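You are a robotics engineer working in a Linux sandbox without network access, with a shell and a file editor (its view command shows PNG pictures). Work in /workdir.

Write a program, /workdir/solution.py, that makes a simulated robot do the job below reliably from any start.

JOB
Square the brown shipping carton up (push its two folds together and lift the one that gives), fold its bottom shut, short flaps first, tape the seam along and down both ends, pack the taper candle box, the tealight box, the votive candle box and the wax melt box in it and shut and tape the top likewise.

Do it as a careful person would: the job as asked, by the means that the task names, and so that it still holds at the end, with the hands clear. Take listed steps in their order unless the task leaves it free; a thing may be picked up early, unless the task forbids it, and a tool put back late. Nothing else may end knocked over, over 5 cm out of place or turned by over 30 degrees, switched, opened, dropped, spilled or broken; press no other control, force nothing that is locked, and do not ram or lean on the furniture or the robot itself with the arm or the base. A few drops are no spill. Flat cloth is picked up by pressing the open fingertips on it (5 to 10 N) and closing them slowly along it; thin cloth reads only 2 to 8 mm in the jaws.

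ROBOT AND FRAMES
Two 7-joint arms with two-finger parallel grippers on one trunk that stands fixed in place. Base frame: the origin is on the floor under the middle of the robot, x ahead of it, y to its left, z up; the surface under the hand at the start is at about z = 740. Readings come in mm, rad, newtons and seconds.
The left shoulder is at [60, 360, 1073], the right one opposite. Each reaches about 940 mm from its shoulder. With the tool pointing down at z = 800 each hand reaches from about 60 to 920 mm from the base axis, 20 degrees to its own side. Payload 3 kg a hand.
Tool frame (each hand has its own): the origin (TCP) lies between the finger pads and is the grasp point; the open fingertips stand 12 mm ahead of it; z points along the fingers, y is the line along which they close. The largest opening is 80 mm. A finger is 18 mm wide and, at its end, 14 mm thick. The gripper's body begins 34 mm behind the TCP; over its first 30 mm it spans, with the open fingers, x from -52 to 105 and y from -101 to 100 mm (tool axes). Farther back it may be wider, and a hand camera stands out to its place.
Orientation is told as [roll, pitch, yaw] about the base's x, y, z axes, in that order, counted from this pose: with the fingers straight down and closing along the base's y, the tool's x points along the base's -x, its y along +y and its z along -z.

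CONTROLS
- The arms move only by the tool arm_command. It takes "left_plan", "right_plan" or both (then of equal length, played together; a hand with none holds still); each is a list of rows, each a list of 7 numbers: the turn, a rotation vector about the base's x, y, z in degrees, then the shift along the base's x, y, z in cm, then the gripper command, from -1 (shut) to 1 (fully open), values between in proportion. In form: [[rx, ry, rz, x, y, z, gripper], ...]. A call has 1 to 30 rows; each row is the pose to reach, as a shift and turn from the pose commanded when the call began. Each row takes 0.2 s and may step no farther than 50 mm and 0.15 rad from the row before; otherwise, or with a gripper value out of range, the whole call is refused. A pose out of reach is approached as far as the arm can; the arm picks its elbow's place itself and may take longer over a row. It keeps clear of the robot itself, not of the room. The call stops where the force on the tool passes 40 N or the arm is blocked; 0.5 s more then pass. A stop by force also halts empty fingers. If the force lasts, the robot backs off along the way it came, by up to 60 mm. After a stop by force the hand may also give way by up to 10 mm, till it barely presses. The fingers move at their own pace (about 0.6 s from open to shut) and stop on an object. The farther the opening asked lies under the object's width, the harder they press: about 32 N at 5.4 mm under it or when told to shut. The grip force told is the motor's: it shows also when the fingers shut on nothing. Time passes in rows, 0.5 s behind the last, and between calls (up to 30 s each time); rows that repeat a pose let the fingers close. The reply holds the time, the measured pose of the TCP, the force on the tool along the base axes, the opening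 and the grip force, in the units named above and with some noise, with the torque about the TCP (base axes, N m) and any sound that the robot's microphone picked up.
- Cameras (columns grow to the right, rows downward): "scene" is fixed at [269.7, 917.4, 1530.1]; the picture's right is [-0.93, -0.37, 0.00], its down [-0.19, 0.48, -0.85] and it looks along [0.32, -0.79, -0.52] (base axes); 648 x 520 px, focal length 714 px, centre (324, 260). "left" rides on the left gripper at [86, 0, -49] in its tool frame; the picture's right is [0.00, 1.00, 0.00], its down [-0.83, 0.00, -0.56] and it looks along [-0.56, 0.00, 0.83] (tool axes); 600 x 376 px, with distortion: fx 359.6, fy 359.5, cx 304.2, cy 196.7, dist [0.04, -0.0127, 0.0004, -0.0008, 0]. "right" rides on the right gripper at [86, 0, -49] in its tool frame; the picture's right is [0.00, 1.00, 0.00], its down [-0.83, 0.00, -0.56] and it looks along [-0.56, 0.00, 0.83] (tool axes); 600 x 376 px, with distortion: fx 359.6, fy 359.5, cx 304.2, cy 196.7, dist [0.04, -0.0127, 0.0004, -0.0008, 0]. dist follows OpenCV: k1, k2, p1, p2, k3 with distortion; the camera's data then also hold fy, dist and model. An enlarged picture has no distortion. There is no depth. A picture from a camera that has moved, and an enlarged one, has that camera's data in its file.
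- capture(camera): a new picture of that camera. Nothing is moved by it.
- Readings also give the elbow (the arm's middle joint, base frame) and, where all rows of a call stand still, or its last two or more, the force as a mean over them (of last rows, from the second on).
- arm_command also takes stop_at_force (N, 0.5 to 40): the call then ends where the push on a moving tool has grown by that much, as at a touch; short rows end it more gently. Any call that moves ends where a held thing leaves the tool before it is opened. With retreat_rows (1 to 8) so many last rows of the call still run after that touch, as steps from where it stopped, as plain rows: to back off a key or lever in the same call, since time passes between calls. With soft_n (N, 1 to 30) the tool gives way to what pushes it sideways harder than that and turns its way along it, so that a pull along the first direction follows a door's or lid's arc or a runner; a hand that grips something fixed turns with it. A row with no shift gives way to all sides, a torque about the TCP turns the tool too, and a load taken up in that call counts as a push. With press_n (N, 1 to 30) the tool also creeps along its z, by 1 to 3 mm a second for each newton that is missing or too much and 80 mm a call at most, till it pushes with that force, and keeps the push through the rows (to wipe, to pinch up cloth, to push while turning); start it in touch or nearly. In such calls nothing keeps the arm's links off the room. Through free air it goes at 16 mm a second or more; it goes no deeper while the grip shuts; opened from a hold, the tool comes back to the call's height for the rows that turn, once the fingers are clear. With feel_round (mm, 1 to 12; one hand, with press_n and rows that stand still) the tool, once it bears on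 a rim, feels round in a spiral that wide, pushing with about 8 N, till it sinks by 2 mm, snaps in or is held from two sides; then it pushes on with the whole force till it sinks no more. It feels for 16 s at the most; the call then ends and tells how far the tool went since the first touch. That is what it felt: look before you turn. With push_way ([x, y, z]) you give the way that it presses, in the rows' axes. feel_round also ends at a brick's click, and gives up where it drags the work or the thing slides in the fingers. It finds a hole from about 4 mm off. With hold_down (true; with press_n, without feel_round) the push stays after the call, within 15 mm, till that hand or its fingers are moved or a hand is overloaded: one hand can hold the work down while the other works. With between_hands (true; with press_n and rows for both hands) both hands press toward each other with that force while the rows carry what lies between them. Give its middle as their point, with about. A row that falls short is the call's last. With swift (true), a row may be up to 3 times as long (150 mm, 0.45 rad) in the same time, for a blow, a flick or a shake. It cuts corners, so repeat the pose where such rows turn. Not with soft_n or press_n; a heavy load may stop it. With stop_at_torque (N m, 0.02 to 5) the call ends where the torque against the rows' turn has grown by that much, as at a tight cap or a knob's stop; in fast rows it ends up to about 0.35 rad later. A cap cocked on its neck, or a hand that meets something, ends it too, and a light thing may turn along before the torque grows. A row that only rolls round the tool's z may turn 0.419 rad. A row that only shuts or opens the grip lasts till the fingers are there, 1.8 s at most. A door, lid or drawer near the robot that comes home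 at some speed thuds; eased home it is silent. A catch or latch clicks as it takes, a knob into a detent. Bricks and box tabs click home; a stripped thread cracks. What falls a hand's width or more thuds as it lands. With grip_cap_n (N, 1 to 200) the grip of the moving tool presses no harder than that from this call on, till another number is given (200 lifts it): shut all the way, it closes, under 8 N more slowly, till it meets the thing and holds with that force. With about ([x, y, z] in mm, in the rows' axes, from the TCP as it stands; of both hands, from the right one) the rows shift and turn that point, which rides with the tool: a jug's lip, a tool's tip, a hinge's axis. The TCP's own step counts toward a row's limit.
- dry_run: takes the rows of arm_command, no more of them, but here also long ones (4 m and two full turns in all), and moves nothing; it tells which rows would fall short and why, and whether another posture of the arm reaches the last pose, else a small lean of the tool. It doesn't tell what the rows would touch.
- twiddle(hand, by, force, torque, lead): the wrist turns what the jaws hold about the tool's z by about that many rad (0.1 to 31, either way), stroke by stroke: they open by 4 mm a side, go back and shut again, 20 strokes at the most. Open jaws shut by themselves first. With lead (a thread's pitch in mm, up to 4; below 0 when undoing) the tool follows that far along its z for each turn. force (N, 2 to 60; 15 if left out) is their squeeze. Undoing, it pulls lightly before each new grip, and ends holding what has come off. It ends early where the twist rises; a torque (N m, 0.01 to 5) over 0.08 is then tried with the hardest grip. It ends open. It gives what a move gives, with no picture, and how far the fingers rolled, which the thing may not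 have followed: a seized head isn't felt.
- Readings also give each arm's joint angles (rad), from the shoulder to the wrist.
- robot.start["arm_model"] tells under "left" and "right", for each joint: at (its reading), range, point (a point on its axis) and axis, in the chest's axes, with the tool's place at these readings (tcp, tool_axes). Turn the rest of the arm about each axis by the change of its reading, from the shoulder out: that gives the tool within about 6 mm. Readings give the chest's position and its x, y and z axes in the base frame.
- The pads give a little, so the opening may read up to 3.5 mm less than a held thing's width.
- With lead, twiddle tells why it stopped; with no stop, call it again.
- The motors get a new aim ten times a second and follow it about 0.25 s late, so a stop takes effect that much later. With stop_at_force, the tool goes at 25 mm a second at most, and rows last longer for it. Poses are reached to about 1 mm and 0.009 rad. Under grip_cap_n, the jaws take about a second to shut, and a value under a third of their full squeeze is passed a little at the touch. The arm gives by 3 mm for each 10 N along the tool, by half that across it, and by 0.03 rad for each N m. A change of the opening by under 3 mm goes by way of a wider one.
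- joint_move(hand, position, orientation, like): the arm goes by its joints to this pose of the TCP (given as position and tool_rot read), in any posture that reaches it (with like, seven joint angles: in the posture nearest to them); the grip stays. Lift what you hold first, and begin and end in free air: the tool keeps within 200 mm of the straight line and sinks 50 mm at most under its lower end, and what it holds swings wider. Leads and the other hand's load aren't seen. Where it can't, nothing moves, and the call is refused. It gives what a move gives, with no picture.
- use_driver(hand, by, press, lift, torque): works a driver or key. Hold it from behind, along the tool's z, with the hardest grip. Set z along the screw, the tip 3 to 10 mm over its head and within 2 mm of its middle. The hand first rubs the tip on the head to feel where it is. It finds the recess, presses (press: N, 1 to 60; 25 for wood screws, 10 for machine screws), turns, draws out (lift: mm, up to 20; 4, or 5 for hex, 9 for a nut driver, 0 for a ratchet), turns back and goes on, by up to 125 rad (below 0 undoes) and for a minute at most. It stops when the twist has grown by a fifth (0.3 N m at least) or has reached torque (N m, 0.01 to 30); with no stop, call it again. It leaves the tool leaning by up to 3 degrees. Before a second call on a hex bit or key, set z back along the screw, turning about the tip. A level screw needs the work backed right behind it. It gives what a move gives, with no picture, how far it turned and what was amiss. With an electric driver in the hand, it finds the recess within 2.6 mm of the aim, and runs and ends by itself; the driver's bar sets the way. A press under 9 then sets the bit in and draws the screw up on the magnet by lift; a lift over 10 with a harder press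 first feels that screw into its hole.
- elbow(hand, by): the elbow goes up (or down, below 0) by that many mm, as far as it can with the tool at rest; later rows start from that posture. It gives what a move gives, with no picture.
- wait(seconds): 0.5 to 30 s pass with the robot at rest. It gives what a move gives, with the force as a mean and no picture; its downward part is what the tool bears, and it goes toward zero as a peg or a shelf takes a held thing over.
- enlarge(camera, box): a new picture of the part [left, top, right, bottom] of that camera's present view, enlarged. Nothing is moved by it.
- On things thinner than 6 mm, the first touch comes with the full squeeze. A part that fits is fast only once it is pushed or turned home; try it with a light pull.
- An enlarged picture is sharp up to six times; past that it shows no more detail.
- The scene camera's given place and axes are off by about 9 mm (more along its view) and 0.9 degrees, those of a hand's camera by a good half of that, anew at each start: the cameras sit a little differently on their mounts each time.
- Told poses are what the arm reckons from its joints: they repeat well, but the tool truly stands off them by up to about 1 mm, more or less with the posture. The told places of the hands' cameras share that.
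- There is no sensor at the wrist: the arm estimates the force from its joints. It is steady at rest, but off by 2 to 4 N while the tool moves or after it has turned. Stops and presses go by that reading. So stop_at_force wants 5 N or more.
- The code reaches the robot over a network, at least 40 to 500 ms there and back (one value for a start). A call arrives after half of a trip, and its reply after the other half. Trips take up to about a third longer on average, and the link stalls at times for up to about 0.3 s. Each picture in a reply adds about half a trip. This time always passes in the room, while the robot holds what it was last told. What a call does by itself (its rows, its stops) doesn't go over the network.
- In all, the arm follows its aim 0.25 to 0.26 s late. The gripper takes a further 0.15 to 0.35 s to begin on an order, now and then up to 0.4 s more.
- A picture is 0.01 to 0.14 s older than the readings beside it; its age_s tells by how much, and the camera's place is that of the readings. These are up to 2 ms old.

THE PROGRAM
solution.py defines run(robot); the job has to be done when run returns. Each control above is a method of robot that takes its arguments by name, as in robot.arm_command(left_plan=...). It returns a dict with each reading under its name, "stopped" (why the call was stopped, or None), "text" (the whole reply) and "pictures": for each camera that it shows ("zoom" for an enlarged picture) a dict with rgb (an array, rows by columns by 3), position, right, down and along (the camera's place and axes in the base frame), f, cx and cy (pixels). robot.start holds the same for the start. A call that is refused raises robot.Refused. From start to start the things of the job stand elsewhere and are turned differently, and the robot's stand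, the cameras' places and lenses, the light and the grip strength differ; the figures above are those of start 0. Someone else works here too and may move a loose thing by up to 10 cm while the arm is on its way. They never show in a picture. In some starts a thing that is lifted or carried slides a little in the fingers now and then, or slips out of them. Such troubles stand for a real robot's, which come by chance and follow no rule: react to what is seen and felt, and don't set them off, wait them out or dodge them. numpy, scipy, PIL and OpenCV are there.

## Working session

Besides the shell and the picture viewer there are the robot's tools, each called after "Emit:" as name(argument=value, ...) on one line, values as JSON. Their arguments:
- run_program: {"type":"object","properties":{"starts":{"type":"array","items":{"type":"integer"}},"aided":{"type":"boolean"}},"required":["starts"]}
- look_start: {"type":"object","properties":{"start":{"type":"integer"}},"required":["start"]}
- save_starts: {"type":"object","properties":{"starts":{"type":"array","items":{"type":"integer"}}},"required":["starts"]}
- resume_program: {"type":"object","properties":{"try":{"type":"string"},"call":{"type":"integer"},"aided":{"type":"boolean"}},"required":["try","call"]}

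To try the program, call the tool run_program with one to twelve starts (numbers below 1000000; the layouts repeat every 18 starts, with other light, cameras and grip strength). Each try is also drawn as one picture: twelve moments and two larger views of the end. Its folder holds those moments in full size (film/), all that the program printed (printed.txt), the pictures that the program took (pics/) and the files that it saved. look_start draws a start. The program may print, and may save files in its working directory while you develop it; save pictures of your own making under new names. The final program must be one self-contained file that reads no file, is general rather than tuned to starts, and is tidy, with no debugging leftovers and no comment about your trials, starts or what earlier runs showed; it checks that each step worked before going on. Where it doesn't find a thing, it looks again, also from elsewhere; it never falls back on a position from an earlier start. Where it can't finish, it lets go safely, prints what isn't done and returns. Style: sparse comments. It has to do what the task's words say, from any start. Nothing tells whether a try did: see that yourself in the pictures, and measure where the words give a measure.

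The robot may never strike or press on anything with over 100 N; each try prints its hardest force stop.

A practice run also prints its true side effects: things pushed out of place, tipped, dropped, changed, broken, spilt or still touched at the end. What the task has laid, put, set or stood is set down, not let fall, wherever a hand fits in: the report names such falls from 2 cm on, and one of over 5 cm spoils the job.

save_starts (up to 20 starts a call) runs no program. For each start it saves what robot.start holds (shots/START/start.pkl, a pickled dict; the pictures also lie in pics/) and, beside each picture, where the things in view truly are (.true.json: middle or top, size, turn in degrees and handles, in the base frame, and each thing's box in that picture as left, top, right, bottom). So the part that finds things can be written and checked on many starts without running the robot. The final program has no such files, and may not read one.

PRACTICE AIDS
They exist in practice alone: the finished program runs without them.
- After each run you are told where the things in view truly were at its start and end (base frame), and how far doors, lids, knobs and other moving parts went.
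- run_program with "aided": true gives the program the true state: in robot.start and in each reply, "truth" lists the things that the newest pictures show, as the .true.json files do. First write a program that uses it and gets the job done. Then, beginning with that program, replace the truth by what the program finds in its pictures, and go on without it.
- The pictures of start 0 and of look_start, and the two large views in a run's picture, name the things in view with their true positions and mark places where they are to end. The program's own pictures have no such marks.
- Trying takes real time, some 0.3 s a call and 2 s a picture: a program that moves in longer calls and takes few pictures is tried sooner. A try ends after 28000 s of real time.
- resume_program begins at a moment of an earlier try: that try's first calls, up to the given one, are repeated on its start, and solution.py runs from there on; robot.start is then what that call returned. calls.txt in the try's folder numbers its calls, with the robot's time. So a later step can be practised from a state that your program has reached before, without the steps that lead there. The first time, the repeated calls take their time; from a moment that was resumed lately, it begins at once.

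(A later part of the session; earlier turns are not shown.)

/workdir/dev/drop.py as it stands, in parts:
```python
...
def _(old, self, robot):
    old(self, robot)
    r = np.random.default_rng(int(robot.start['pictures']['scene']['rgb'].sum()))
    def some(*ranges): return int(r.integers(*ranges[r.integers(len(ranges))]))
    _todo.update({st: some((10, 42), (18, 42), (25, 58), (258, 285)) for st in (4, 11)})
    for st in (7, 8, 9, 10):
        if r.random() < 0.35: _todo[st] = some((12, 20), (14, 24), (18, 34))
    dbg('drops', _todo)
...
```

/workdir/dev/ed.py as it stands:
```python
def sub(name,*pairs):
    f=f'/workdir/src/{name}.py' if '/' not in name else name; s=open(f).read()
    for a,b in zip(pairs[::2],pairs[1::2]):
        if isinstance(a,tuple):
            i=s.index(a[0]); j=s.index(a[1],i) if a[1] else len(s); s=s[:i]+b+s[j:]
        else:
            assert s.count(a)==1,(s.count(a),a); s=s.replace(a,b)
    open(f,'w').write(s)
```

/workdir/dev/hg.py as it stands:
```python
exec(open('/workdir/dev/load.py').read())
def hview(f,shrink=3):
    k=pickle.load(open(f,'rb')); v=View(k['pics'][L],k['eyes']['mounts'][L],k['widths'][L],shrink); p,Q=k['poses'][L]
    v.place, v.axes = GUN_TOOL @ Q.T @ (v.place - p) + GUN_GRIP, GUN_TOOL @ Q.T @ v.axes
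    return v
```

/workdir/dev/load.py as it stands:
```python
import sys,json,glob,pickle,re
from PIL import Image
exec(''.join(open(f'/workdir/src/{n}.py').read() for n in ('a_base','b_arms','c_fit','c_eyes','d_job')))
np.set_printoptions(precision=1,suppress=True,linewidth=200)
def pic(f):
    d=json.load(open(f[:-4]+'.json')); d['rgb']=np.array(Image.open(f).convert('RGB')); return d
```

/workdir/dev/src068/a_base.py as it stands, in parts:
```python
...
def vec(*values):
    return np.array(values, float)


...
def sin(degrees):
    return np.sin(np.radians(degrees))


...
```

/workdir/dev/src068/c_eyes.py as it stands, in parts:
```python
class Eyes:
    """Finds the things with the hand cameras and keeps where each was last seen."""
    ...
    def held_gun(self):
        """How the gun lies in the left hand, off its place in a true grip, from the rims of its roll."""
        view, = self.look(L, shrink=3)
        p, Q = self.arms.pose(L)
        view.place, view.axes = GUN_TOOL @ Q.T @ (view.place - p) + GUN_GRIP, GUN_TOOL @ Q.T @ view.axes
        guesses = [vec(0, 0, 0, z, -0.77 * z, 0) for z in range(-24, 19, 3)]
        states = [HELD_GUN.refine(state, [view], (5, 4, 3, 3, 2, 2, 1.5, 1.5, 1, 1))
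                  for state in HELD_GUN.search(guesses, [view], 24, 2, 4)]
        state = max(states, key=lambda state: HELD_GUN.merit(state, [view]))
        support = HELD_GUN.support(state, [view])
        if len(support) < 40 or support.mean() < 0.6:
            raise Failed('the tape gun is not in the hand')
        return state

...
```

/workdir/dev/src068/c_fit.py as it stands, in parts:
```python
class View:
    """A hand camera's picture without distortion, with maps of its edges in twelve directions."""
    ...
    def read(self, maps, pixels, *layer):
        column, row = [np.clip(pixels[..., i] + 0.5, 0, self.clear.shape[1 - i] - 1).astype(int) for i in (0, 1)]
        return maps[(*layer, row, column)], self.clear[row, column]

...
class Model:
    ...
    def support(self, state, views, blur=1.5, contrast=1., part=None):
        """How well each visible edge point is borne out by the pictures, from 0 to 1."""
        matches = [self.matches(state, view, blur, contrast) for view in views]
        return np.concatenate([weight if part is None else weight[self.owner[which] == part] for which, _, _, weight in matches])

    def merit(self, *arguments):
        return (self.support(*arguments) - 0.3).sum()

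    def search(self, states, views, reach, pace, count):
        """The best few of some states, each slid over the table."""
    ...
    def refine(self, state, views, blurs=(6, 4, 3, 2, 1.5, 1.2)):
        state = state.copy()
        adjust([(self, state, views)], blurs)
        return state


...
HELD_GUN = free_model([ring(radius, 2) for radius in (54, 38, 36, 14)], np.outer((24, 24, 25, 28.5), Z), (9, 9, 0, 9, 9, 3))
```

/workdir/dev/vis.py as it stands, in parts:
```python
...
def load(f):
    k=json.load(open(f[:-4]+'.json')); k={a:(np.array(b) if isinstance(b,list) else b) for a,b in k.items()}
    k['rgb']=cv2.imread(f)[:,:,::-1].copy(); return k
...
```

View /workdir/v/m.png

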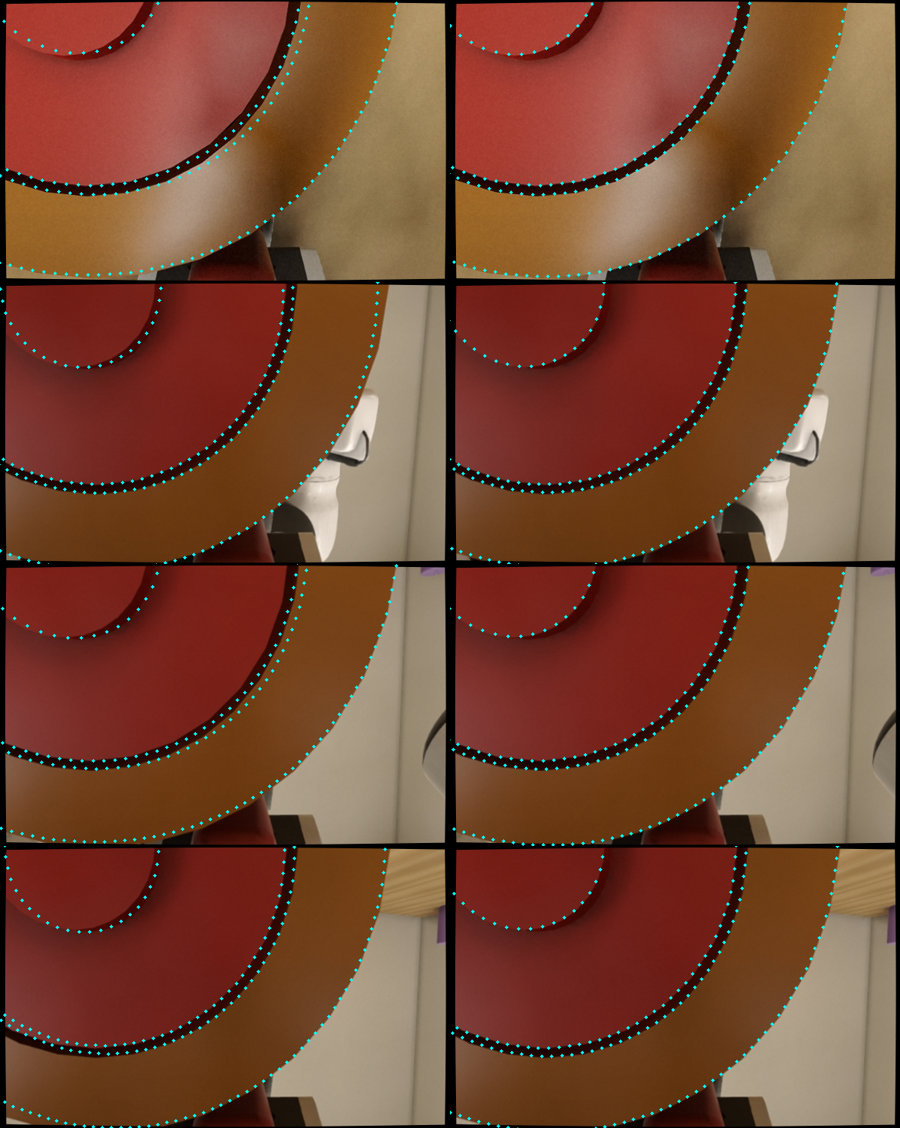

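```bash
cd /workdir && python3 - <<'E'
exec(open('dev/ed.py').read())
sub('c_eyes','''        guesses = [vec(0, 0, 0, z, -0.77 * z, 0) for z in range(-24, 19, 3)]
        states = [HELD_GUN.refine(state, [view], (5, 4, 3, 3, 2, 2, 1.5, 1.5, 1, 1))
                  for state in HELD_GUN.search(guesses, [view], 24, 2, 4)]
        state = max(states, key=lambda state: HELD_GUN.merit(state, [view]))
''','''        swung = [vec(0, 0, 0, z + slide, -0.77 * z, 0) for z in range(-18, 19, 6) for slide in range(-24, 13, 4)]
        guesses = [np.zeros(6), *HELD_GUN.search(swung, [view], 24, 2, 6)]
        for _ in range(3):
            states = [HELD_GUN.refine(guess, [view], (5, 4, 3, 3, 2, 2, 1.5, 1.5, 1, 1)) for guess in guesses]
            state = max(states + guesses, key=lambda state: HELD_GUN.merit(state, [view], 1))
            guesses = [state] + [state * (1, 0, 0, 1, 1, 0) + vec(1, 0, 0, 2, -2, 0) * by for by in range(-2, 3)]
''')
E
cat > /tmp/l.py <<'E'
exec(open('/workdir/dev/hg.py').read())
import types,time
from multiprocessing import Pool
def one(f):
    k=pickle.load(open(f,'rb')); v=View(k['pics'][L],k['eyes']['mounts'][L],k['widths'][L],3)
    e=types.SimpleNamespace(look=lambda *a,**b:[v],arms=types.SimpleNamespace(pose=lambda h:k['poses'][L]))
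    try: a=Eyes.held_gun(e)
    except Failed: return ' NO'
    s=HELD_GUN.support(a,[v],1).mean()
    return f'{a[3]-104.5*sin(a[4]):3.0f}'+(f'({f[-16:-13]} {s:.2f} {a})' if s<.8 or abs(a[5])>2.2 or np.abs(a).max()>8 else '')
t=time.time(); one('/workdir/runs/067_start128/look_549_held_gun.pkl'); print(time.time()-t)
with Pool() as p:
    for d in sorted(glob.glob('/workdir/runs/06[5679]_start*')):
        print(d[14:],*p.map(one,sorted(glob.glob(d+'/look_*held_gun.pkl'))))
E
OMP_NUM_THREADS=1 timeout 570 python3 /tmp/l.py
```

```text
0.688422441482544
065_start100  -1  -2  -0  -0   6   5   1  -1  -1   0   0   3   2   2
065_start101  -3  -2  -2  -3   2   1   0  -1  -1  -0   0   2   1   2
065_start102  -2  -2  -2  -2   5   5   1
065_start103  -2  -2  -1  -1   0  -1  -1   0   0   6   5   2  -2  -2  -1  -1   2   2   1
065_start104  -1  -1   0  -0   6   6   2(254 0.93 [ 9.6 -0.3  0.   2.4  0.4 -0.9])  -3  -3  -1  -1   2   2   1(566 0.92 [ 9.1 -0.6  0.   1.9  0.5 -0.9])
065_start105  -2  -2  -2  -2   6   5   1  -3  -2  -2  -2   3   2   1
065_start106  -3  -3  -3  -3   2   1   1  -1  -2  -2  -2   0   1   3
065_start107  -3  -2  -2  -2   3   3   2  -3  -3  -2  -2   0  -1  -1
065_start108  -3  -2  -2  -3   3   3   3  -5  -4  -3  -3  -1   0  -3
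065_start109  -2  -2  -1  -1   7   6   5(240 0.95 [ 9.8  0.9  0.   3.4 -1.2 -0.3])  -3  -4  -3  -3  -3  -1  -2   7   6   1  -2  -2  -1  -0   3   2   1
065_start110  -2  -2  -1  -2   5   4   1  -4  -4  -3  -3  -1  -1  -1
065_start111  -3  -3  -2  -2   2   2   0  -3  -3  -3  -2  -0  -1   0
066_start112  -1  -1   0   0   7   6   5  -3  -3  -1  -1   2   3   0
066_start113  -3  -2  -1  -1  -3  -3  -3   0  -1   7   6   3  -3  -2  -2  -1   2   2   1
066_start114  -2  -2  -1  -1   4   4   3  -2  -2  -1  -1   1   1   0
066_start115  -2  -1  -1  -1   4   3   1
066_start116  -3  -3  -2  -2   4   4   2  -3  -4  -3  -3   0   0   0
066_start117  -2  -3  -2  -2   4   4   2(233 0.93 [ 8.5  0.9  0.   1.7 -0.2 -0.7])  -2  -2  -1  -1   2   1   2(566 0.94 [ 8.7  1.1  0.   1.8 -0.3 -0.6])
066_start118  -2  -2  -0  -0   3   3   1  -2  -2  -1  -1   1   1  -1
066_start119  -3  -3  -2  -2   4   4   1  -2  -2  -2  -2   1   0  -2  -1  -1
066_start120  -1  -1   0   0   5   5   4  -2  -2  -1  -1   2   2   1
066_start121  -4  -4  -2  -3   4   4   0  -3  -4  -2  -3   4   3   0  -2  -2  -1  -1   2   1   1
066_start122  -2  -2  -1  -2   4   3   1  -0  -0  -0   1   2   1   2
066_start123  -2  -2  -2  -2   1   1   2  -3  -3  -3  -3  -1  -1  -3
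067_start124  -2  -2  -0   1   6   6   3  -1  -1   0   1   4   3   3
067_start125  -1  -0   1   1   6   6   3  -1  -0   1   1   3   3   4
067_start126  -0  -1   1   1   6   6   2  -2  -2  -1  -1   2   0   1
067_start127  -1  -2  -1  -1   4   4   2  -1  -1  -1  -1   2   2   2
067_start128  -1  -2  -1   0   6   5   2  -1  -0  -0  -1   0   1 -32(549 0.95 [  4.8   0.3   0.  -30.7   0.9  -0.4])  -2  -2  -0
067_start129  -2  -2  -1  -1   3   3   3  -5  -4  -3  -3  -2  -2  -4
067_start131  -1  -1  -0  -1   2   1   1  -3  -3  -3  -2  -1  -2  -0
067_start133  -3  -3  -2  -3   3   3   1  -2  -2  -2  -2   1  -1   1
067_start135  -2  -1  -2  -3  -2  -1   4   3   1  -3  -2  -2  -2   1   0   0
067_start137  -4  -4  -4  -5  -2   0   1  -0  -0  -2  -2   0  -0   1
067_start138  -3  -3  -2  -3   5   4   3  -3  -2  -2  -2   0  -0   1
067_start139  -4  -4  -2  -2   3   3   1  -3  -2  -1  -2   1   0   1
069_start140  -3  -4  -3  -3   0  -0  -2  -2  -2  -2  -2   0  -1   1
069_start144  -3  -3
```

```bash
cd /workdir && sed -i 's/some((10, 42), (18, 42), (25, 58), (258, 285))/some((10, 50), (20, 60), (40, 66))/; s/r.random() < 0.35/r.random() < 0.3/; s/some((12, 20), (14, 24), (18, 34))/some((4, 10), (6, 14))/' dev/drop.py && ./mk fails=12 extra=dev/drop.py
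```

```text
(no output)
```

Emit:
run_program(starts=[144,128,137,127,132,134,140,139], aided=true)

```text
start 144: the program ran to its end; ended at 1797 s after 826 calls; force stops 0; side effects: none; picture: runs/070_start144/film.png
truly, at the start (base frame, mm): brown shipping carton middle [544.0, 7.0, 742.0], turned -84.0 degrees; taper candle box middle [551.0, -375.0, 753.0], turned -147.0 degrees; brown shipping carton inside top [499.0, 2.0, 828.0], turned -84.0 degrees; tealight box middle [852.0, -373.0, 757.0], turned -140.0 degrees; votive candle box middle [796.0, -227.0, 761.0], turned 64.0 degrees; wax melt box middle [710.0, -389.0, 754.0], turned -67.0 degrees; brown shipping carton left top flap middle [630.0, 51.0, 749.0], turned to 0.0 degrees (shut 90.0, open 0.0); brown shipping carton front top flap middle [637.0, 16.0, 742.0], turned to 0.0 degrees (shut 90.0, open 0.0); brown shipping carton left wall middle [540.0, 42.0, 749.0], turned to 2.0 degrees (shut 90.0, open 0.0); brown shipping carton right bottom flap middle [474.0, -206.0, 745.0], turned to -0.0 degrees (shut 90.0, open 0.0); brown shipping carton back bottom flap middle [467.0, -171.0, 752.0], turned to 0.0 degrees (shut 90.0, open 0.0); brown shipping carton right wall middle [564.0, -197.0, 745.0], turned to 2.0 degrees (shut 90.0, open 0.0); red tape gun middle [887.0, 175.0, 769.0], turned -79.0 degrees; brown shipping carton back wall middle [560.0, -162.0, 752.0], turned to 178.0 degrees (shut 90.0, open 0.0); brown shipping carton left bottom flap middle [451.0, 33.0, 749.0], turned to 0.0 degrees (shut 90.0, open 0.0); brown shipping carton front bottom flap middle [450.0, -2.0, 742.0], turned to 0.0 degrees (shut 90.0, open 0.0)
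truly, at the end (base frame, mm): brown shipping carton middle [501.0, 125.0, 792.0], turned 22.0 degrees; brown shipping carton back top flap middle [557.0, -7.0, 874.0], turned to 44.1 degrees (shut 90.0, open 0.0); brown shipping carton back wall middle [569.0, -35.0, 792.0], turned to 90.7 degrees (shut 90.0, open 0.0); brown shipping carton left top flap middle [462.0, 16.0, 841.0], turned to 87.2 degrees (shut 90.0, open 0.0); brown shipping carton front top flap middle [512.0, 99.0, 875.0], turned to 41.5 degrees (shut 90.0, open 0.0)
truly, parts that move: brown shipping carton left top flap turns from 90 (shut) to 0 (open) degrees: 0 at the start, 0 to 103.8 on the way, 87.2 at the end; brown shipping carton front top flap turns from 90 (shut) to 0 (open) degrees: 0 at the start, -0.2 to 46.8 on the way, 41.5 at the end; brown shipping carton left wall turns from 90 (shut) to 0 (open) degrees: 2 at the start, 2 to 133.4 on the way, 89.3 at the end; brown shipping carton right bottom flap turns from 90 (shut) to 0 (open) degrees: -0 at the start, -0 to 122.8 on the way, 89.7 at the end; brown shipping carton back bottom flap turns from 90 (shut) to 0 (open) degrees: 0 at the start, -3 to 90.3 on the way, 90 at the end; brown shipping carton right wall turns from 90 (shut) to 0 (open) degrees: 2 at the start, 2 to 89.7 on the way, 89.3 at the end; brown shipping carton back wall turns from 90 (shut) to 0 (open) degrees: 178 at the start, 46.6 to 178 on the way, 90.7 at the end; brown shipping carton left bottom flap turns from 90 (shut) to 0 (open) degrees: 0 at the start, 0 to 120.4 on the way, 89.7 at the end
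Folding and taping the bottom: dev drop.
Folding and taping the top: dev drop.
Folding and taping the top: stopped in row 21 (left hand): the held thing left the tool; the commanded pose is now the measured one.
Folding and taping the top: the tape gun is out of reach.
Folding and taping the top: the tape gun is out of reach.
Not done: folding and taping the top; putting the tape gun back; taking the hands away.

start 128: the program ran to its end; ended at 1044 s after 591 calls; force stops 0; side effects: none; picture: runs/070_start128/film.png
truly, at the start (base frame, mm): brown shipping carton middle [530.0, 55.0, 742.0], turned -90.0 degrees; taper candle box middle [435.0, -343.0, 753.0], turned 113.0 degrees; brown shipping carton inside top [485.0, 55.0, 828.0], turned -90.0 degrees; tealight box middle [583.0, -304.0, 757.0], turned -93.0 degrees; votive candle box middle [837.0, -135.0, 761.0], turned -136.0 degrees; wax melt box middle [704.0, -440.0, 754.0], turned 137.0 degrees; brown shipping carton left wall middle [530.0, 90.0, 749.0], turned to 2.0 degrees (shut 90.0, open 0.0); brown shipping carton left top flap middle [620.0, 90.0, 749.0], turned to 0.0 degrees (shut 90.0, open 0.0); brown shipping carton front top flap middle [624.0, 55.0, 742.0], turned to 0.0 degrees (shut 90.0, open 0.0); brown shipping carton left bottom flap middle [440.0, 90.0, 749.0], turned to 0.0 degrees (shut 90.0, open 0.0); red tape gun middle [754.0, 221.0, 769.0], turned -80.0 degrees; brown shipping carton front bottom flap middle [436.0, 55.0, 742.0], turned to 0.0 degrees (shut 90.0, open 0.0); brown shipping carton right wall middle [530.0, -150.0, 745.0], turned to 2.0 degrees (shut 90.0, open 0.0); brown shipping carton right bottom flap middle [440.0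, -150.0, 745.0], turned to -0.0 degrees (shut 90.0, open 0.0); brown shipping carton back wall middle [530.0, -115.0, 752.0], turned to 178.0 degrees (shut 90.0, open 0.0); brown shipping carton right top flap middle [620.0, -150.0, 745.0], turned to -0.0 degrees (shut 90.0, open 0.0)
truly, at the end (base frame, mm): brown shipping carton middle [464.0, 111.0, 792.0], turned 21.0 degrees; taper candle box middle [527.0, 43.0, 760.0], turned 67.0 degrees; tealight box middle [526.0, 43.0, 791.0], turned -113.0 degrees; votive candle box middle [436.0, 36.0, 768.0], turned -26.0 degrees; wax melt box middle [726.0, -537.0, 754.0], turned 137.0 degrees; brown shipping carton back top flap middle [532.0, -50.0, 886.0], turned to -1.5 degrees (shut 90.0, open 0.0); brown shipping carton left top flap middle [384.0, -13.0, 882.0], turned to -0.3 degrees (shut 90.0, open 0.0); brown shipping carton back wall middle [532.0, -49.0, 792.0], turned to 92.0 degrees (shut 90.0, open 0.0); brown shipping carton front top flap middle [464.0, 111.0, 886.0], turned to 0.1 degrees (shut 90.0, open 0.0); brown shipping carton right top flap middle [612.0, 75.0, 882.0], turned to 0.0 degrees (shut 90.0, open 0.0); brown shipping carton left wall middle [384.0, -13.0, 792.0], turned to 88.0 degrees (shut 90.0, open 0.0)
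truly, parts that move: brown shipping carton left wall turns from 90 (shut) to 0 (open) degrees: 2 at the start, 2 to 132.1 on the way, 88 at the end; brown shipping carton left top flap turns from 90 (shut) to 0 (open) degrees: 0 at the start, -0.3 to 0 on the way, -0.3 at the end; brown shipping carton front top flap turns from 90 (shut) to 0 (open) degrees: 0 at the start, -0.5 to 1 on the way, 0.1 at the end; brown shipping carton left bottom flap turns from 90 (shut) to 0 (open) degrees: 0 at the start, 0 to 121.6 on the way, 89.7 at the end; brown shipping carton front bottom flap turns from 90 (shut) to 0 (open) degrees: 0 at the start, -1.5 to 90.3 on the way, 90 at the end; brown shipping carton right wall turns from 90 (shut) to 0 (open) degrees: 2 at the start, 2 to 89.9 on the way, 88 at the end; brown shipping carton right bottom flap turns from 90 (shut) to 0 (open) degrees: -0 at the start, -0 to 120.9 on the way, 89.7 at the end; brown shipping carton back wall turns from 90 (shut) to 0 (open) degrees: 178 at the start, 47.9 to 178 on the way, 92 at the end
Folding and taping the bottom: dev drop.
Packing the wax melt box: the wax melt box was moved.
Packing the wax melt box: the wax melt box is out of reach.
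Packing the wax melt box: the wax melt box is out of reach.
Packing the wax melt box: the wax melt box is out of reach.
Not done: packing the wax melt box; folding and taping the top; putting the tape gun back; taking the hands away.

start 137: the program ran to its end; ended at 1728 s after 877 calls; force stops 0; side effects: none; picture: runs/070_start137/film.png
truly, at the start (base frame, mm): brown shipping carton middle [621.0, 10.0, 742.0], turned -77.0 degrees; taper candle box middle [574.0, -413.0, 753.0], turned -168.0 degrees; brown shipping carton inside top [578.0, -1.0, 828.0], turned -77.0 degrees; tealight box middle [901.0, -147.0, 757.0], turned 48.0 degrees; votive candle box middle [819.0, -364.0, 761.0], turned 9.0 degrees; wax melt box middle [744.0, -523.0, 754.0], turned -63.0 degrees; brown shipping carton right bottom flap middle [581.0, -211.0, 745.0], turned to -0.0 degrees (shut 90.0, open 0.0); brown shipping carton back bottom flap middle [569.0, -177.0, 752.0], turned to 0.0 degrees (shut 90.0, open 0.0); brown shipping carton left top flap middle [700.0, 65.0, 749.0], turned to 0.0 degrees (shut 90.0, open 0.0); brown shipping carton left wall middle [613.0, 44.0, 749.0], turned to 2.0 degrees (shut 90.0, open 0.0); brown shipping carton front top flap middle [712.0, 32.0, 742.0], turned to 0.0 degrees (shut 90.0, open 0.0); brown shipping carton back wall middle [661.0, -155.0, 752.0], turned to 178.0 degrees (shut 90.0, open 0.0); red tape gun middle [871.0, 165.0, 769.0], turned -63.0 degrees; brown shipping carton left bottom flap middle [525.0, 23.0, 749.0], turned to 0.0 degrees (shut 90.0, open 0.0); brown shipping carton front bottom flap middle [530.0, -12.0, 742.0], turned to 0.0 degrees (shut 90.0, open 0.0); brown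 shipping carton back top flap middle [752.0, -134.0, 752.0], turned to 0.0 degrees (shut 90.0, open 0.0)
truly, at the end (base frame, mm): brown shipping carton middle [505.0, 127.0, 792.0], turned 22.0 degrees; brown shipping carton back top flap middle [554.0, 7.0, 843.0], turned to 90.3 degrees (shut 90.0, open 0.0); brown shipping carton back wall middle [570.0, -34.0, 792.0], turned to 90.7 degrees (shut 90.0, open 0.0); brown shipping carton front top flap middle [521.0, 87.0, 843.0], turned to 90.2 degrees (shut 90.0, open 0.0)
truly, parts that move: brown shipping carton right bottom flap turns from 90 (shut) to 0 (open) degrees: -0 at the start, -0 to 121.7 on the way, 89.7 at the end; brown shipping carton back bottom flap turns from 90 (shut) to 0 (open) degrees: 0 at the start, -3.1 to 90.3 on the way, 90 at the end; brown shipping carton left top flap turns from 90 (shut) to 0 (open) degrees: 0 at the start, 0 to 103.8 on the way, 90 at the end; brown shipping carton left wall turns from 90 (shut) to 0 (open) degrees: 2 at the start, 2 to 135 on the way, 89.3 at the end; brown shipping carton front top flap turns from 90 (shut) to 0 (open) degrees: 0 at the start, -0.5 to 90.3 on the way, 90.2 at the end; brown shipping carton back wall turns from 90 (shut) to 0 (open) degrees: 178 at the start, 45 to 178 on the way, 90.7 at the end; brown shipping carton left bottom flap turns from 90 (shut) to 0 (open) degrees: 0 at the start, 0 to 122.3 on the way, 89.7 at the end; brown shipping carton front bottom flap turns from 90 (shut) to 0 (open) degrees: 0 at the start, -1.5 to 90.3 on the way, 90 at the end
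Folding and taping the bottom: dev drop.
Packing the taper candle box: dev drop.
Folding and taping the top: dev drop.

start 127: the program ran to its end; ended at 1023 s after 435 calls; force stops 1, the hardest at 40 N; side effects: none; picture: runs/070_start127/film.png
truly, at the start (base frame, mm): brown shipping carton middle [396.0, 19.0, 742.0], turned -81.0 degrees; taper candle box middle [392.0, -411.0, 753.0], turned -147.0 degrees; brown shipping carton inside top [352.0, 12.0, 828.0], turned -81.0 degrees; tealight box middle [688.0, -181.0, 757.0], turned -116.0 degrees; votive candle box middle [737.0, -352.0, 761.0], turned 109.0 degrees; wax melt box middle [526.0, -518.0, 754.0], turned 88.0 degrees; brown shipping carton left top flap middle [480.0, 67.0, 749.0], turned to 0.0 degrees (shut 90.0, open 0.0); brown shipping carton front top flap middle [489.0, 33.0, 742.0], turned to 0.0 degrees (shut 90.0, open 0.0); brown shipping carton back top flap middle [515.0, -135.0, 752.0], turned to 0.0 degrees (shut 90.0, open 0.0); red tape gun middle [684.0, 223.0, 769.0], turned -84.0 degrees; brown shipping carton right wall middle [427.0, -184.0, 745.0], turned to 2.0 degrees (shut 90.0, open 0.0); brown shipping carton right bottom flap middle [338.0, -197.0, 745.0], turned to -0.0 degrees (shut 90.0, open 0.0); brown shipping carton left wall middle [391.0, 54.0, 749.0], turned to 2.0 degrees (shut 90.0, open 0.0); brown shipping carton right top flap middle [516.0, -170.0, 745.0], turned to -0.0 degrees (shut 90.0, open 0.0); brown shipping carton back wall middle [422.0, -149.0, 752.0], turned to 178.0 degrees (shut 90.0, open 0.0); brown shipping carton back bottom flap middle [329.0, -163.0, 752.0], turned to 0.0 degrees (shut 90.0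, open 0.0)
truly, at the end (base frame, mm): brown shipping carton middle [439.0, 78.0, 876.0], turned -165.0 degrees; taper candle box middle [392.0, -411.0, 753.0], turned -147.0 degrees; tealight box middle [688.0, -181.0, 757.0], turned -116.0 degrees; votive candle box middle [737.0, -352.0, 761.0], turned 109.0 degrees; wax melt box middle [526.0, -518.0, 754.0], turned 88.0 degrees; brown shipping carton back bottom flap middle [475.0, -61.0, 958.0], turned to 43.8 degrees (shut 90.0, open 0.0); brown shipping carton back wall middle [482.0, -90.0, 876.0], turned to 90.5 degrees (shut 90.0, open 0.0); brown shipping carton right bottom flap middle [385.0, -26.0, 925.0], turned to 87.2 degrees (shut 90.0, open 0.0); brown shipping carton left bottom flap middle [537.0, 15.0, 926.0], turned to 86.6 degrees (shut 90.0, open 0.0); brown shipping carton back top flap middle [482.0, -89.0, 783.0], turned to 1.2 degrees (shut 90.0, open 0.0); brown shipping carton front bottom flap middle [446.0, 53.0, 962.0], turned to 36.4 degrees (shut 90.0, open 0.0); brown shipping carton right wall middle [343.0, -37.0, 876.0], turned to 89.5 degrees (shut 90.0, open 0.0); brown shipping carton left wall middle [578.0, 25.0, 876.0], turned to 89.5 degrees (shut 90.0, open 0.0); brown shipping carton right top flap middle [343.0, -37.0, 787.0], turned to 0.0 degrees (shut 90.0, open 0.0); brown shipping carton left top flap middle [578.0, 25.0, 787.0], turned to 1.3 degrees (shut 90.0, open 0.0)
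truly, parts that move: brown shipping carton left top flap turns from 90 (shut) to 0 (open) degrees: 0 at the start, 0 to 1.5 on the way, 1.3 at the end; brown shipping carton front top flap turns from 90 (shut) to 0 (open) degrees: 0 at the start, -0.3 to 1.1 on the way, 1.1 at the end; brown shipping carton back top flap turns from 90 (shut) to 0 (open) degrees: 0 at the start, 0 to 1.7 on the way, 1.2 at the end; brown shipping carton right wall turns from 90 (shut) to 0 (open) degrees: 2 at the start, 2 to 89.9 on the way, 89.5 at the end; brown shipping carton right bottom flap turns from 90 (shut) to 0 (open) degrees: -0 at the start, -0 to 120.7 on the way, 87.2 at the end; brown shipping carton left wall turns from 90 (shut) to 0 (open) degrees: 2 at the start, 2 to 131.3 on the way, 89.5 at the end; brown shipping carton right top flap turns from 90 (shut) to 0 (open) degrees: -0 at the start, -0 to -0 on the way, 0 at the end; brown shipping carton back wall turns from 90 (shut) to 0 (open) degrees: 178 at the start, 48.7 to 178 on the way, 90.5 at the end
Folding and taping the bottom: dev drop.
Folding and taping the bottom: the tape gun is out of reach.
Folding and taping the bottom: stopped in row 30 (left hand): the force on the tool passed its limit at 40 N (the readings are from after the stop); the commanded pose is now the measured one.
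Folding and taping the bottom: the tape gun was not found.
Not done: folding and taping the bottom; putting the tape gun down; turning the carton over; packing the taper candle box; packing the tealight box; packing the votive candle box; packing the wax melt box; folding and taping the top; putting the tape gun back; taking the hands away.

start 132: the program ran to its end; ended at 1725 s after 974 calls; force stops 3, the hardest at 42 N; side effects: none; picture: runs/070_start132/film.png
truly, at the start (base frame, mm): brown shipping carton middle [506.0, 102.0, 742.0], turned -87.0 degrees; taper candle box middle [548.0, -289.0, 753.0], turned -166.0 degrees; brown shipping carton inside top [462.0, 99.0, 829.0], turned -87.0 degrees; tealight box middle [738.0, -104.0, 757.0], turned 129.0 degrees; votive candle box middle [769.0, -256.0, 761.0], turned -101.0 degrees; wax melt box middle [524.0, -452.0, 754.0], turned -92.0 degrees; brown shipping carton left wall middle [504.0, 137.0, 749.0], turned to 2.0 degrees (shut 90.0, open 0.0); brown shipping carton left top flap middle [594.0, 143.0, 749.0], turned to 0.0 degrees (shut 90.0, open 0.0); brown shipping carton left bottom flap middle [414.0, 132.0, 749.0], turned to 0.0 degrees (shut 90.0, open 0.0); brown shipping carton right top flap middle [608.0, -97.0, 745.0], turned to -0.0 degrees (shut 90.0, open 0.0); brown shipping carton front top flap middle [600.0, 108.0, 742.0], turned to -0.0 degrees (shut 90.0, open 0.0); brown shipping carton right wall middle [519.0, -103.0, 745.0], turned to 2.0 degrees (shut 90.0, open 0.0); brown shipping carton front bottom flap middle [412.0, 96.0, 742.0], turned to -0.0 degrees (shut 90.0, open 0.0); brown shipping carton back top flap middle [610.0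, -62.0, 752.0], turned to 0.0 degrees (shut 90.0, open 0.0); brown shipping carton back wall middle [516.0, -67.0, 752.0], turned to 178.0 degrees (shut 90.0, open 0.0); red tape gun middle [683.0, 258.0, 769.0], turned -76.0 degrees
truly, at the end (base frame, mm): brown shipping carton middle [496.0, 87.0, 792.0], turned -4.0 degrees; brown shipping carton back top flap middle [485.0, -62.0, 880.0], turned to 33.3 degrees (shut 90.0, open 0.0); brown shipping carton back wall middle [483.0, -86.0, 793.0], turned to 89.9 degrees (shut 90.0, open 0.0); brown shipping carton right top flap middle [568.0, -4.0, 842.0], turned to 86.4 degrees (shut 90.0, open 0.0); brown shipping carton left top flap middle [411.0, 6.0, 843.0], turned to 85.8 degrees (shut 90.0, open 0.0); brown shipping carton front top flap middle [494.0, 61.0, 877.0], turned to 37.7 degrees (shut 90.0, open 0.0); red tape gun middle [745.0, 547.0, 769.0], turned -159.0 degrees; brown shipping carton right wall middle [611.0, -8.0, 793.0], turned to 90.1 degrees (shut 90.0, open 0.0)
truly, parts that move: brown shipping carton left wall turns from 90 (shut) to 0 (open) degrees: 2 at the start, 2 to 135 on the way, 90.1 at the end; brown shipping carton left top flap turns from 90 (shut) to 0 (open) degrees: 0 at the start, 0 to 88.4 on the way, 85.8 at the end; brown shipping carton left bottom flap turns from 90 (shut) to 0 (open) degrees: 0 at the start, 0 to 120.5 on the way, 89.7 at the end; brown shipping carton right top flap turns from 90 (shut) to 0 (open) degrees: -0 at the start, -0 to 110.1 on the way, 86.4 at the end; brown shipping carton front top flap turns from 90 (shut) to 0 (open) degrees: -0 at the start, -0.5 to 48.1 on the way, 37.7 at the end; brown shipping carton right wall turns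 from 90 (shut) to 0 (open) degrees: 2 at the start, 2 to 93.2 on the way, 90.1 at the end; brown shipping carton front bottom flap turns from 90 (shut) to 0 (open) degrees: -0 at the start, -1.5 to 90.3 on the way, 89.8 at the end; brown shipping carton back top flap turns from 90 (shut) to 0 (open) degrees: 0 at the start, -2.1 to 47.7 on the way, 33.3 at the end
Folding and taping the bottom: dev drop.
Folding and taping the bottom: stopped in row 22 (left hand): the held thing left the tool; the commanded pose is now the measured one.
Packing the taper candle box: dev drop.
Packing the wax melt box: dev drop.
Packing the wax melt box: stopped in row 4 (right hand): the held thing left the tool; the commanded pose is now the measured one.
Folding and taping the top: stopped in row 30 (right hand): the force on the tool passed its limit at 40 N (the readings are from after the stop); the commanded pose is now the measured one.
Folding and taping the top: stopped in row 30 (right hand): the force on the tool passed its limit at 42 N (the readings are from after the stop); the commanded pose is now the measured one.
Folding and taping the top: stopped in row 30 (right hand): the force on the tool passed its limit at 41 N (the readings are from after the stop); the commanded pose is now the measured one.
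Folding and taping the top: dev drop.
Not done: folding and taping the top; putting the tape gun back; taking the hands away.

start 134: the program ran to its end; ended at 1931 s after 899 calls; force stops 0; side effects: none; picture: runs/070_start134/film.png
truly, at the start (base frame, mm): brown shipping carton middle [486.0, 33.0, 742.0], turned -67.0 degrees; taper candle box middle [462.0, -467.0, 753.0], turned -57.0 degrees; brown shipping carton inside top [445.0, 15.0, 828.0], turned -67.0 degrees; tealight box middle [813.0, -171.0, 757.0], turned 144.0 degrees; votive candle box middle [635.0, -348.0, 761.0], turned -5.0 degrees; wax melt box middle [822.0, -453.0, 754.0], turned -132.0 degrees; brown shipping carton left wall middle [472.0, 65.0, 749.0], turned to 2.0 degrees (shut 90.0, open 0.0); brown shipping carton left top flap middle [555.0, 100.0, 749.0], turned to 0.0 degrees (shut 90.0, open 0.0); brown shipping carton left bottom flap middle [389.0, 30.0, 749.0], turned to 0.0 degrees (shut 90.0, open 0.0); brown shipping carton front top flap middle [572.0, 69.0, 742.0], turned to 0.0 degrees (shut 90.0, open 0.0); brown shipping carton front bottom flap middle [399.0, -4.0, 742.0], turned to 0.0 degrees (shut 90.0, open 0.0); brown shipping carton back wall middle [552.0, -124.0, 752.0], turned to 178.0 degrees (shut 90.0, open 0.0); brown shipping carton right bottom flap middle [483.0, -191.0, 745.0], turned to -0.0 degrees (shut 90.0, open 0.0); brown shipping carton back top flap middle [638.0, -87.0, 752.0], turned to 0.0 degrees (shut 90.0, open 0.0); brown shipping carton back bottom flap middle [466.0, -160.0, 752.0], turned to 0.0 degrees (shut 90.0, open 0.0); brown shipping carton right wall middle [566.0, -156.0, 745.0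], turned to 2.0 degrees (shut 90.0, open 0.0)
truly, at the end (base frame, mm): brown shipping carton middle [459.0, 119.0, 792.0], turned 22.0 degrees; brown shipping carton back top flap middle [510.0, -2.0, 843.0], turned to 90.3 degrees (shut 90.0, open 0.0); brown shipping carton back wall middle [526.0, -42.0, 792.0], turned to 90.6 degrees (shut 90.0, open 0.0); brown shipping carton left top flap middle [420.0, 9.0, 839.0], turned to 90.0 degrees (shut 90.0, open 0.0); brown shipping carton left wall middle [380.0, -8.0, 792.0], turned to 89.4 degrees (shut 90.0, open 0.0); brown shipping carton right top flap middle [566.0, 68.0, 839.0], turned to 90.0 degrees (shut 90.0, open 0.0)
truly, parts that move: brown shipping carton left wall turns from 90 (shut) to 0 (open) degrees: 2 at the start, 2 to 133.6 on the way, 89.4 at the end; brown shipping carton left top flap turns from 90 (shut) to 0 (open) degrees: 0 at the start, 0 to 103.8 on the way, 90 at the end; brown shipping carton left bottom flap turns from 90 (shut) to 0 (open) degrees: 0 at the start, 0 to 121.2 on the way, 89.7 at the end; brown shipping carton front top flap turns from 90 (shut) to 0 (open) degrees: 0 at the start, -0.6 to 90.3 on the way, 90.2 at the end; brown shipping carton front bottom flap turns from 90 (shut) to 0 (open) degrees: 0 at the start, -1.5 to 90.3 on the way, 90 at the end; brown shipping carton back wall turns from 90 (shut) to 0 (open) degrees: 178 at the start, 46.4 to 178 on the way, 90.6 at the end; brown shipping carton right bottom flap turns from 90 (shut) to 0 (open) degrees: -0 at the start, -0 to 120.7 on the way, 89.7 at the end; brown shipping carton back top flap turns from 90 (shut) to 0 (open) degrees: 0 at the start, -1.7 to 90.3 on the way, 90.3 at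 the end
Folding and taping the bottom: dev drop.
Packing the votive candle box: dev drop.
Folding and taping the top: dev drop.
Folding and taping the top: an arm could not reach.

start 140: the program ran to its end; ended at 1853 s after 977 calls; force stops 0; side effects: none; picture: runs/070_start140/film.png
truly, at the start (base frame, mm): brown shipping carton middle [592.0, 82.0, 742.0], turned -82.0 degrees; taper candle box middle [506.0, -334.0, 753.0], turned -123.0 degrees; brown shipping carton inside top [548.0, 76.0, 828.0], turned -82.0 degrees; tealight box middle [885.0, -47.0, 757.0], turned -78.0 degrees; votive candle box middle [652.0, -313.0, 761.0], turned 19.0 degrees; wax melt box middle [739.0, -420.0, 754.0], turned -95.0 degrees; brown shipping carton left top flap middle [676.0, 128.0, 749.0], turned to 0.0 degrees (shut 90.0, open 0.0); brown shipping carton left wall middle [587.0, 116.0, 749.0], turned to 2.0 degrees (shut 90.0, open 0.0); brown shipping carton front top flap middle [685.0, 94.0, 742.0], turned to 0.0 degrees (shut 90.0, open 0.0); brown shipping carton left bottom flap middle [498.0, 104.0, 749.0], turned to 0.0 degrees (shut 90.0, open 0.0); brown shipping carton front bottom flap middle [499.0, 69.0, 742.0], turned to 0.0 degrees (shut 90.0, open 0.0); red tape gun middle [841.0, 295.0, 769.0], turned -72.0 degrees; brown shipping carton back top flap middle [708.0, -74.0, 752.0], turned to 0.0 degrees (shut 90.0, open 0.0); brown shipping carton back wall middle [615.0, -87.0, 752.0], turned to 178.0 degrees (shut 90.0, open 0.0); brown shipping carton right bottom flap middle [530.0, -134.0, 745.0], turned to -0.0 degrees (shut 90.0, open 0.0); brown shipping carton right wall middle [619.0, -122.0, 745.0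], turned to 2.0 degrees (shut 90.0, open 0.0)
truly, at the end (base frame, mm): brown shipping carton middle [463.0, 105.0, 792.0], turned 20.0 degrees; brown shipping carton back top flap middle [510.0, -17.0, 843.0], turned to 90.3 degrees (shut 90.0, open 0.0); brown shipping carton back wall middle [525.0, -57.0, 792.0], turned to 90.7 degrees (shut 90.0, open 0.0); brown shipping carton right top flap middle [568.0, 51.0, 839.0], turned to 90.0 degrees (shut 90.0, open 0.0); brown shipping carton front top flap middle [478.0, 64.0, 843.0], turned to 90.2 degrees (shut 90.0, open 0.0)
truly, parts that move: brown shipping carton left top flap turns from 90 (shut) to 0 (open) degrees: 0 at the start, 0 to 103.8 on the way, 90 at the end; brown shipping carton left wall turns from 90 (shut) to 0 (open) degrees: 2 at the start, 2 to 132.1 on the way, 89.3 at the end; brown shipping carton front top flap turns from 90 (shut) to 0 (open) degrees: 0 at the start, -0.2 to 90.3 on the way, 90.2 at the end; brown shipping carton left bottom flap turns from 90 (shut) to 0 (open) degrees: 0 at the start, 0 to 120.5 on the way, 89.7 at the end; brown shipping carton front bottom flap turns from 90 (shut) to 0 (open) degrees: 0 at the start, -1.5 to 90.3 on the way, 90 at the end; brown shipping carton back top flap turns from 90 (shut) to 0 (open) degrees: 0 at the start, -3.3 to 90.3 on the way, 90.3 at the end; brown shipping carton back wall turns from 90 (shut) to 0 (open) degrees: 178 at the start, 47.9 to 178 on the way, 90.7 at the end; brown shipping carton right bottom flap turns from 90 (shut) to 0 (open) degrees: -0 at the start, -0 to 120.9 on the way, 89.7 at the end
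Folding and taping the bottom: dev drop.
Folding and taping the bottom: an arm could not reach.
Packing the tealight box: dev drop.
Folding and taping the top: dev drop.

start 139: the program ran to its end; ended at 1250 s after 617 calls; force stops 0; side effects: none; picture: runs/070_start139/film.png
truly, at the start (base frame, mm): brown shipping carton middle [630.0, 55.0, 742.0], turned -90.0 degrees; taper candle box middle [682.0, -387.0, 753.0], turned -109.0 degrees; brown shipping carton inside top [585.0, 55.0, 828.0], turned -90.0 degrees; tealight box middle [867.0, -99.0, 757.0], turned 54.0 degrees; votive candle box middle [907.0, -242.0, 761.0], turned 7.0 degrees; wax melt box middle [516.0, -333.0, 754.0], turned 159.0 degrees; brown shipping carton left wall middle [630.0, 90.0, 749.0], turned to 2.0 degrees (shut 90.0, open 0.0); brown shipping carton left bottom flap middle [540.0, 90.0, 749.0], turned to 0.0 degrees (shut 90.0, open 0.0); brown shipping carton right bottom flap middle [540.0, -150.0, 745.0], turned to -0.0 degrees (shut 90.0, open 0.0); brown shipping carton left top flap middle [720.0, 90.0, 749.0], turned to 0.0 degrees (shut 90.0, open 0.0); brown shipping carton front bottom flap middle [536.0, 55.0, 742.0], turned to 0.0 degrees (shut 90.0, open 0.0); brown shipping carton back bottom flap middle [536.0, -115.0, 752.0], turned to 0.0 degrees (shut 90.0, open 0.0); brown shipping carton front top flap middle [724.0, 55.0, 742.0], turned to 0.0 degrees (shut 90.0, open 0.0); brown shipping carton right wall middle [630.0, -150.0, 745.0], turned to 2.0 degrees (shut 90.0, open 0.0); brown shipping carton back wall middle [630.0, -115.0, 752.0], turned to 178.0 degrees (shut 90.0, open 0.0); red tape gun middle [854.0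, 221.0, 769.0], turned -80.0 degrees
truly, at the end (base frame, mm): brown shipping carton middle [494.0, 133.0, 876.0], turned -158.0 degrees; taper candle box middle [682.0, -387.0, 753.0], turned -109.0 degrees; tealight box middle [867.0, -99.0, 757.0], turned 54.0 degrees; votive candle box middle [867.0, -242.0, 761.0], turned 8.0 degrees; wax melt box middle [516.0, -333.0, 754.0], turned 159.0 degrees; brown shipping carton back bottom flap middle [545.0, -1.0, 958.0], turned to 44.1 degrees (shut 90.0, open 0.0); brown shipping carton back wall middle [557.0, -29.0, 876.0], turned to 90.6 degrees (shut 90.0, open 0.0); brown shipping carton front bottom flap middle [503.0, 109.0, 961.0], turned to 37.3 degrees (shut 90.0, open 0.0); brown shipping carton back top flap middle [556.0, -28.0, 783.0], turned to 0.9 degrees (shut 90.0, open 0.0); brown shipping carton left bottom flap middle [598.0, 82.0, 926.0], turned to 86.8 degrees (shut 90.0, open 0.0); brown shipping carton left wall middle [638.0, 97.0, 876.0], turned to 89.4 degrees (shut 90.0, open 0.0); brown shipping carton right top flap middle [412.0, 7.0, 787.0], turned to 0.3 degrees (shut 90.0, open 0.0); brown shipping carton front top flap middle [494.0, 133.0, 783.0], turned to 0.8 degrees (shut 90.0, open 0.0)
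truly, parts that move: brown shipping carton left wall turns from 90 (shut) to 0 (open) degrees: 2 at the start, 2 to 133.2 on the way, 89.4 at the end; brown shipping carton left bottom flap turns from 90 (shut) to 0 (open) degrees: 0 at the start, 0 to 122.3 on the way, 86.8 at the end; brown shipping carton right bottom flap turns from 90 (shut) to 0 (open) degrees: -0 at the start, -0 to 120.8 on the way, 87.3 at the end; brown shipping carton left top flap turns from 90 (shut) to 0 (open) degrees: 0 at the start, 0 to 0 on the way, 0 at the end; brown shipping carton front bottom flap turns from 90 (shut) to 0 (open) degrees: 0 at the start, -1.5 to 47.6 on the way, 37.3 at the end; brown shipping carton back bottom flap turns from 90 (shut) to 0 (open) degrees: 0 at the start, -3 to 49.3 on the way, 44.1 at the end; brown shipping carton front top flap turns from 90 (shut) to 0 (open) degrees: 0 at the start, -0.4 to 0.9 on the way, 0.8 at the end; brown shipping carton right wall turns from 90 (shut) to 0 (open) degrees: 2 at the start, 2 to 89.9 on the way, 89.4 at the end
Folding and taping the bottom: dev drop.
Folding and taping the bottom: stopped in row 12 (left hand): the force on the tool changed by as much as was asked; the commanded pose now lies on the row's line, as far along as the tool got.
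Folding and taping the bottom: the tape gun is out of reach.
Folding and taping the bottom: stopped in row 13 (left hand): the force on the tool changed by as much as was asked; the commanded pose now lies on the row's line, as far along as the tool got.
Not done: folding and taping the bottom; putting the tape gun down; turning the carton over; packing the taper candle box; packing the tealight box; packing the votive candle box; packing the wax melt box; folding and taping the top; putting the tape gun back; taking the hands away.
```

```bash
cd /workdir && ls && wc -l src/*.py && cat mk && ls runs | tail -20
```

```text
__pycache__
b
c
d
dev
lg
mk
mont.py
pics
runs
shots
solution.py
src
start0
v
  183 src/a_base.py
  204 src/b_arms.py
  277 src/c_eyes.py
  294 src/c_fit.py
  769 src/d_job.py
   79 src/t_truth.py
   80 src/z_dev.py
 1886 total
#!/usr/bin/env python3
"""./mk final | ./mk [fails=N] [until=N] [resume=runs/x/state_N.pkl] [extra=file]"""
import sys,base64,os,py_compile
os.chdir('/workdir')
import pickle,glob
def load(run,start,call,stage=None):
    f=(glob.glob(f'runs/{run}_start{start}/state_{int(call)}.pkl')+glob.glob(f'runs/{run}_start{start}/look_{int(call):03d}_*.pkl'))[0]
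    d=pickle.load(open(f,'rb')); return dict(eyes=d['eyes'],poses=d['poses'],count=int(call),stage=int(stage) if stage else d['stage'])
s=''.join(open(f'src/{n}.py').read() for n in ('a_base','b_arms','c_fit','c_eyes','d_job'))
if sys.argv[1:]!=['final']:
    o=dict(a.split('=') for a in sys.argv[1:]); v=open('dev/vt.py').read()
    s+='\n\n'+v[v.index('def true_carton'):].split('\n#END')[0]+open('src/z_dev.py').read()
    s+='DEV = %r\n'%dict(fails=int(o.get('fails',0)),until=int(o.get('until',99)),resume='resume' in o and base64.b64encode(pickle.dumps([load(*x.split('/')) for x in o['resume'].split(',')])))
    if 'extra' in o: s+=open(o['extra']).read()
open('solution.py','w').write(s); py_compile.compile('solution.py',doraise=True)
068_start142
068_start143
068_start144
068_start145
068_start146
068_start147
068_start148
068_start149
068_start150
068_start151
069_start140
069_start144
070_start127
070_start128
070_start132
070_start134
070_start137
070_start139
070_start140
070_start144
```

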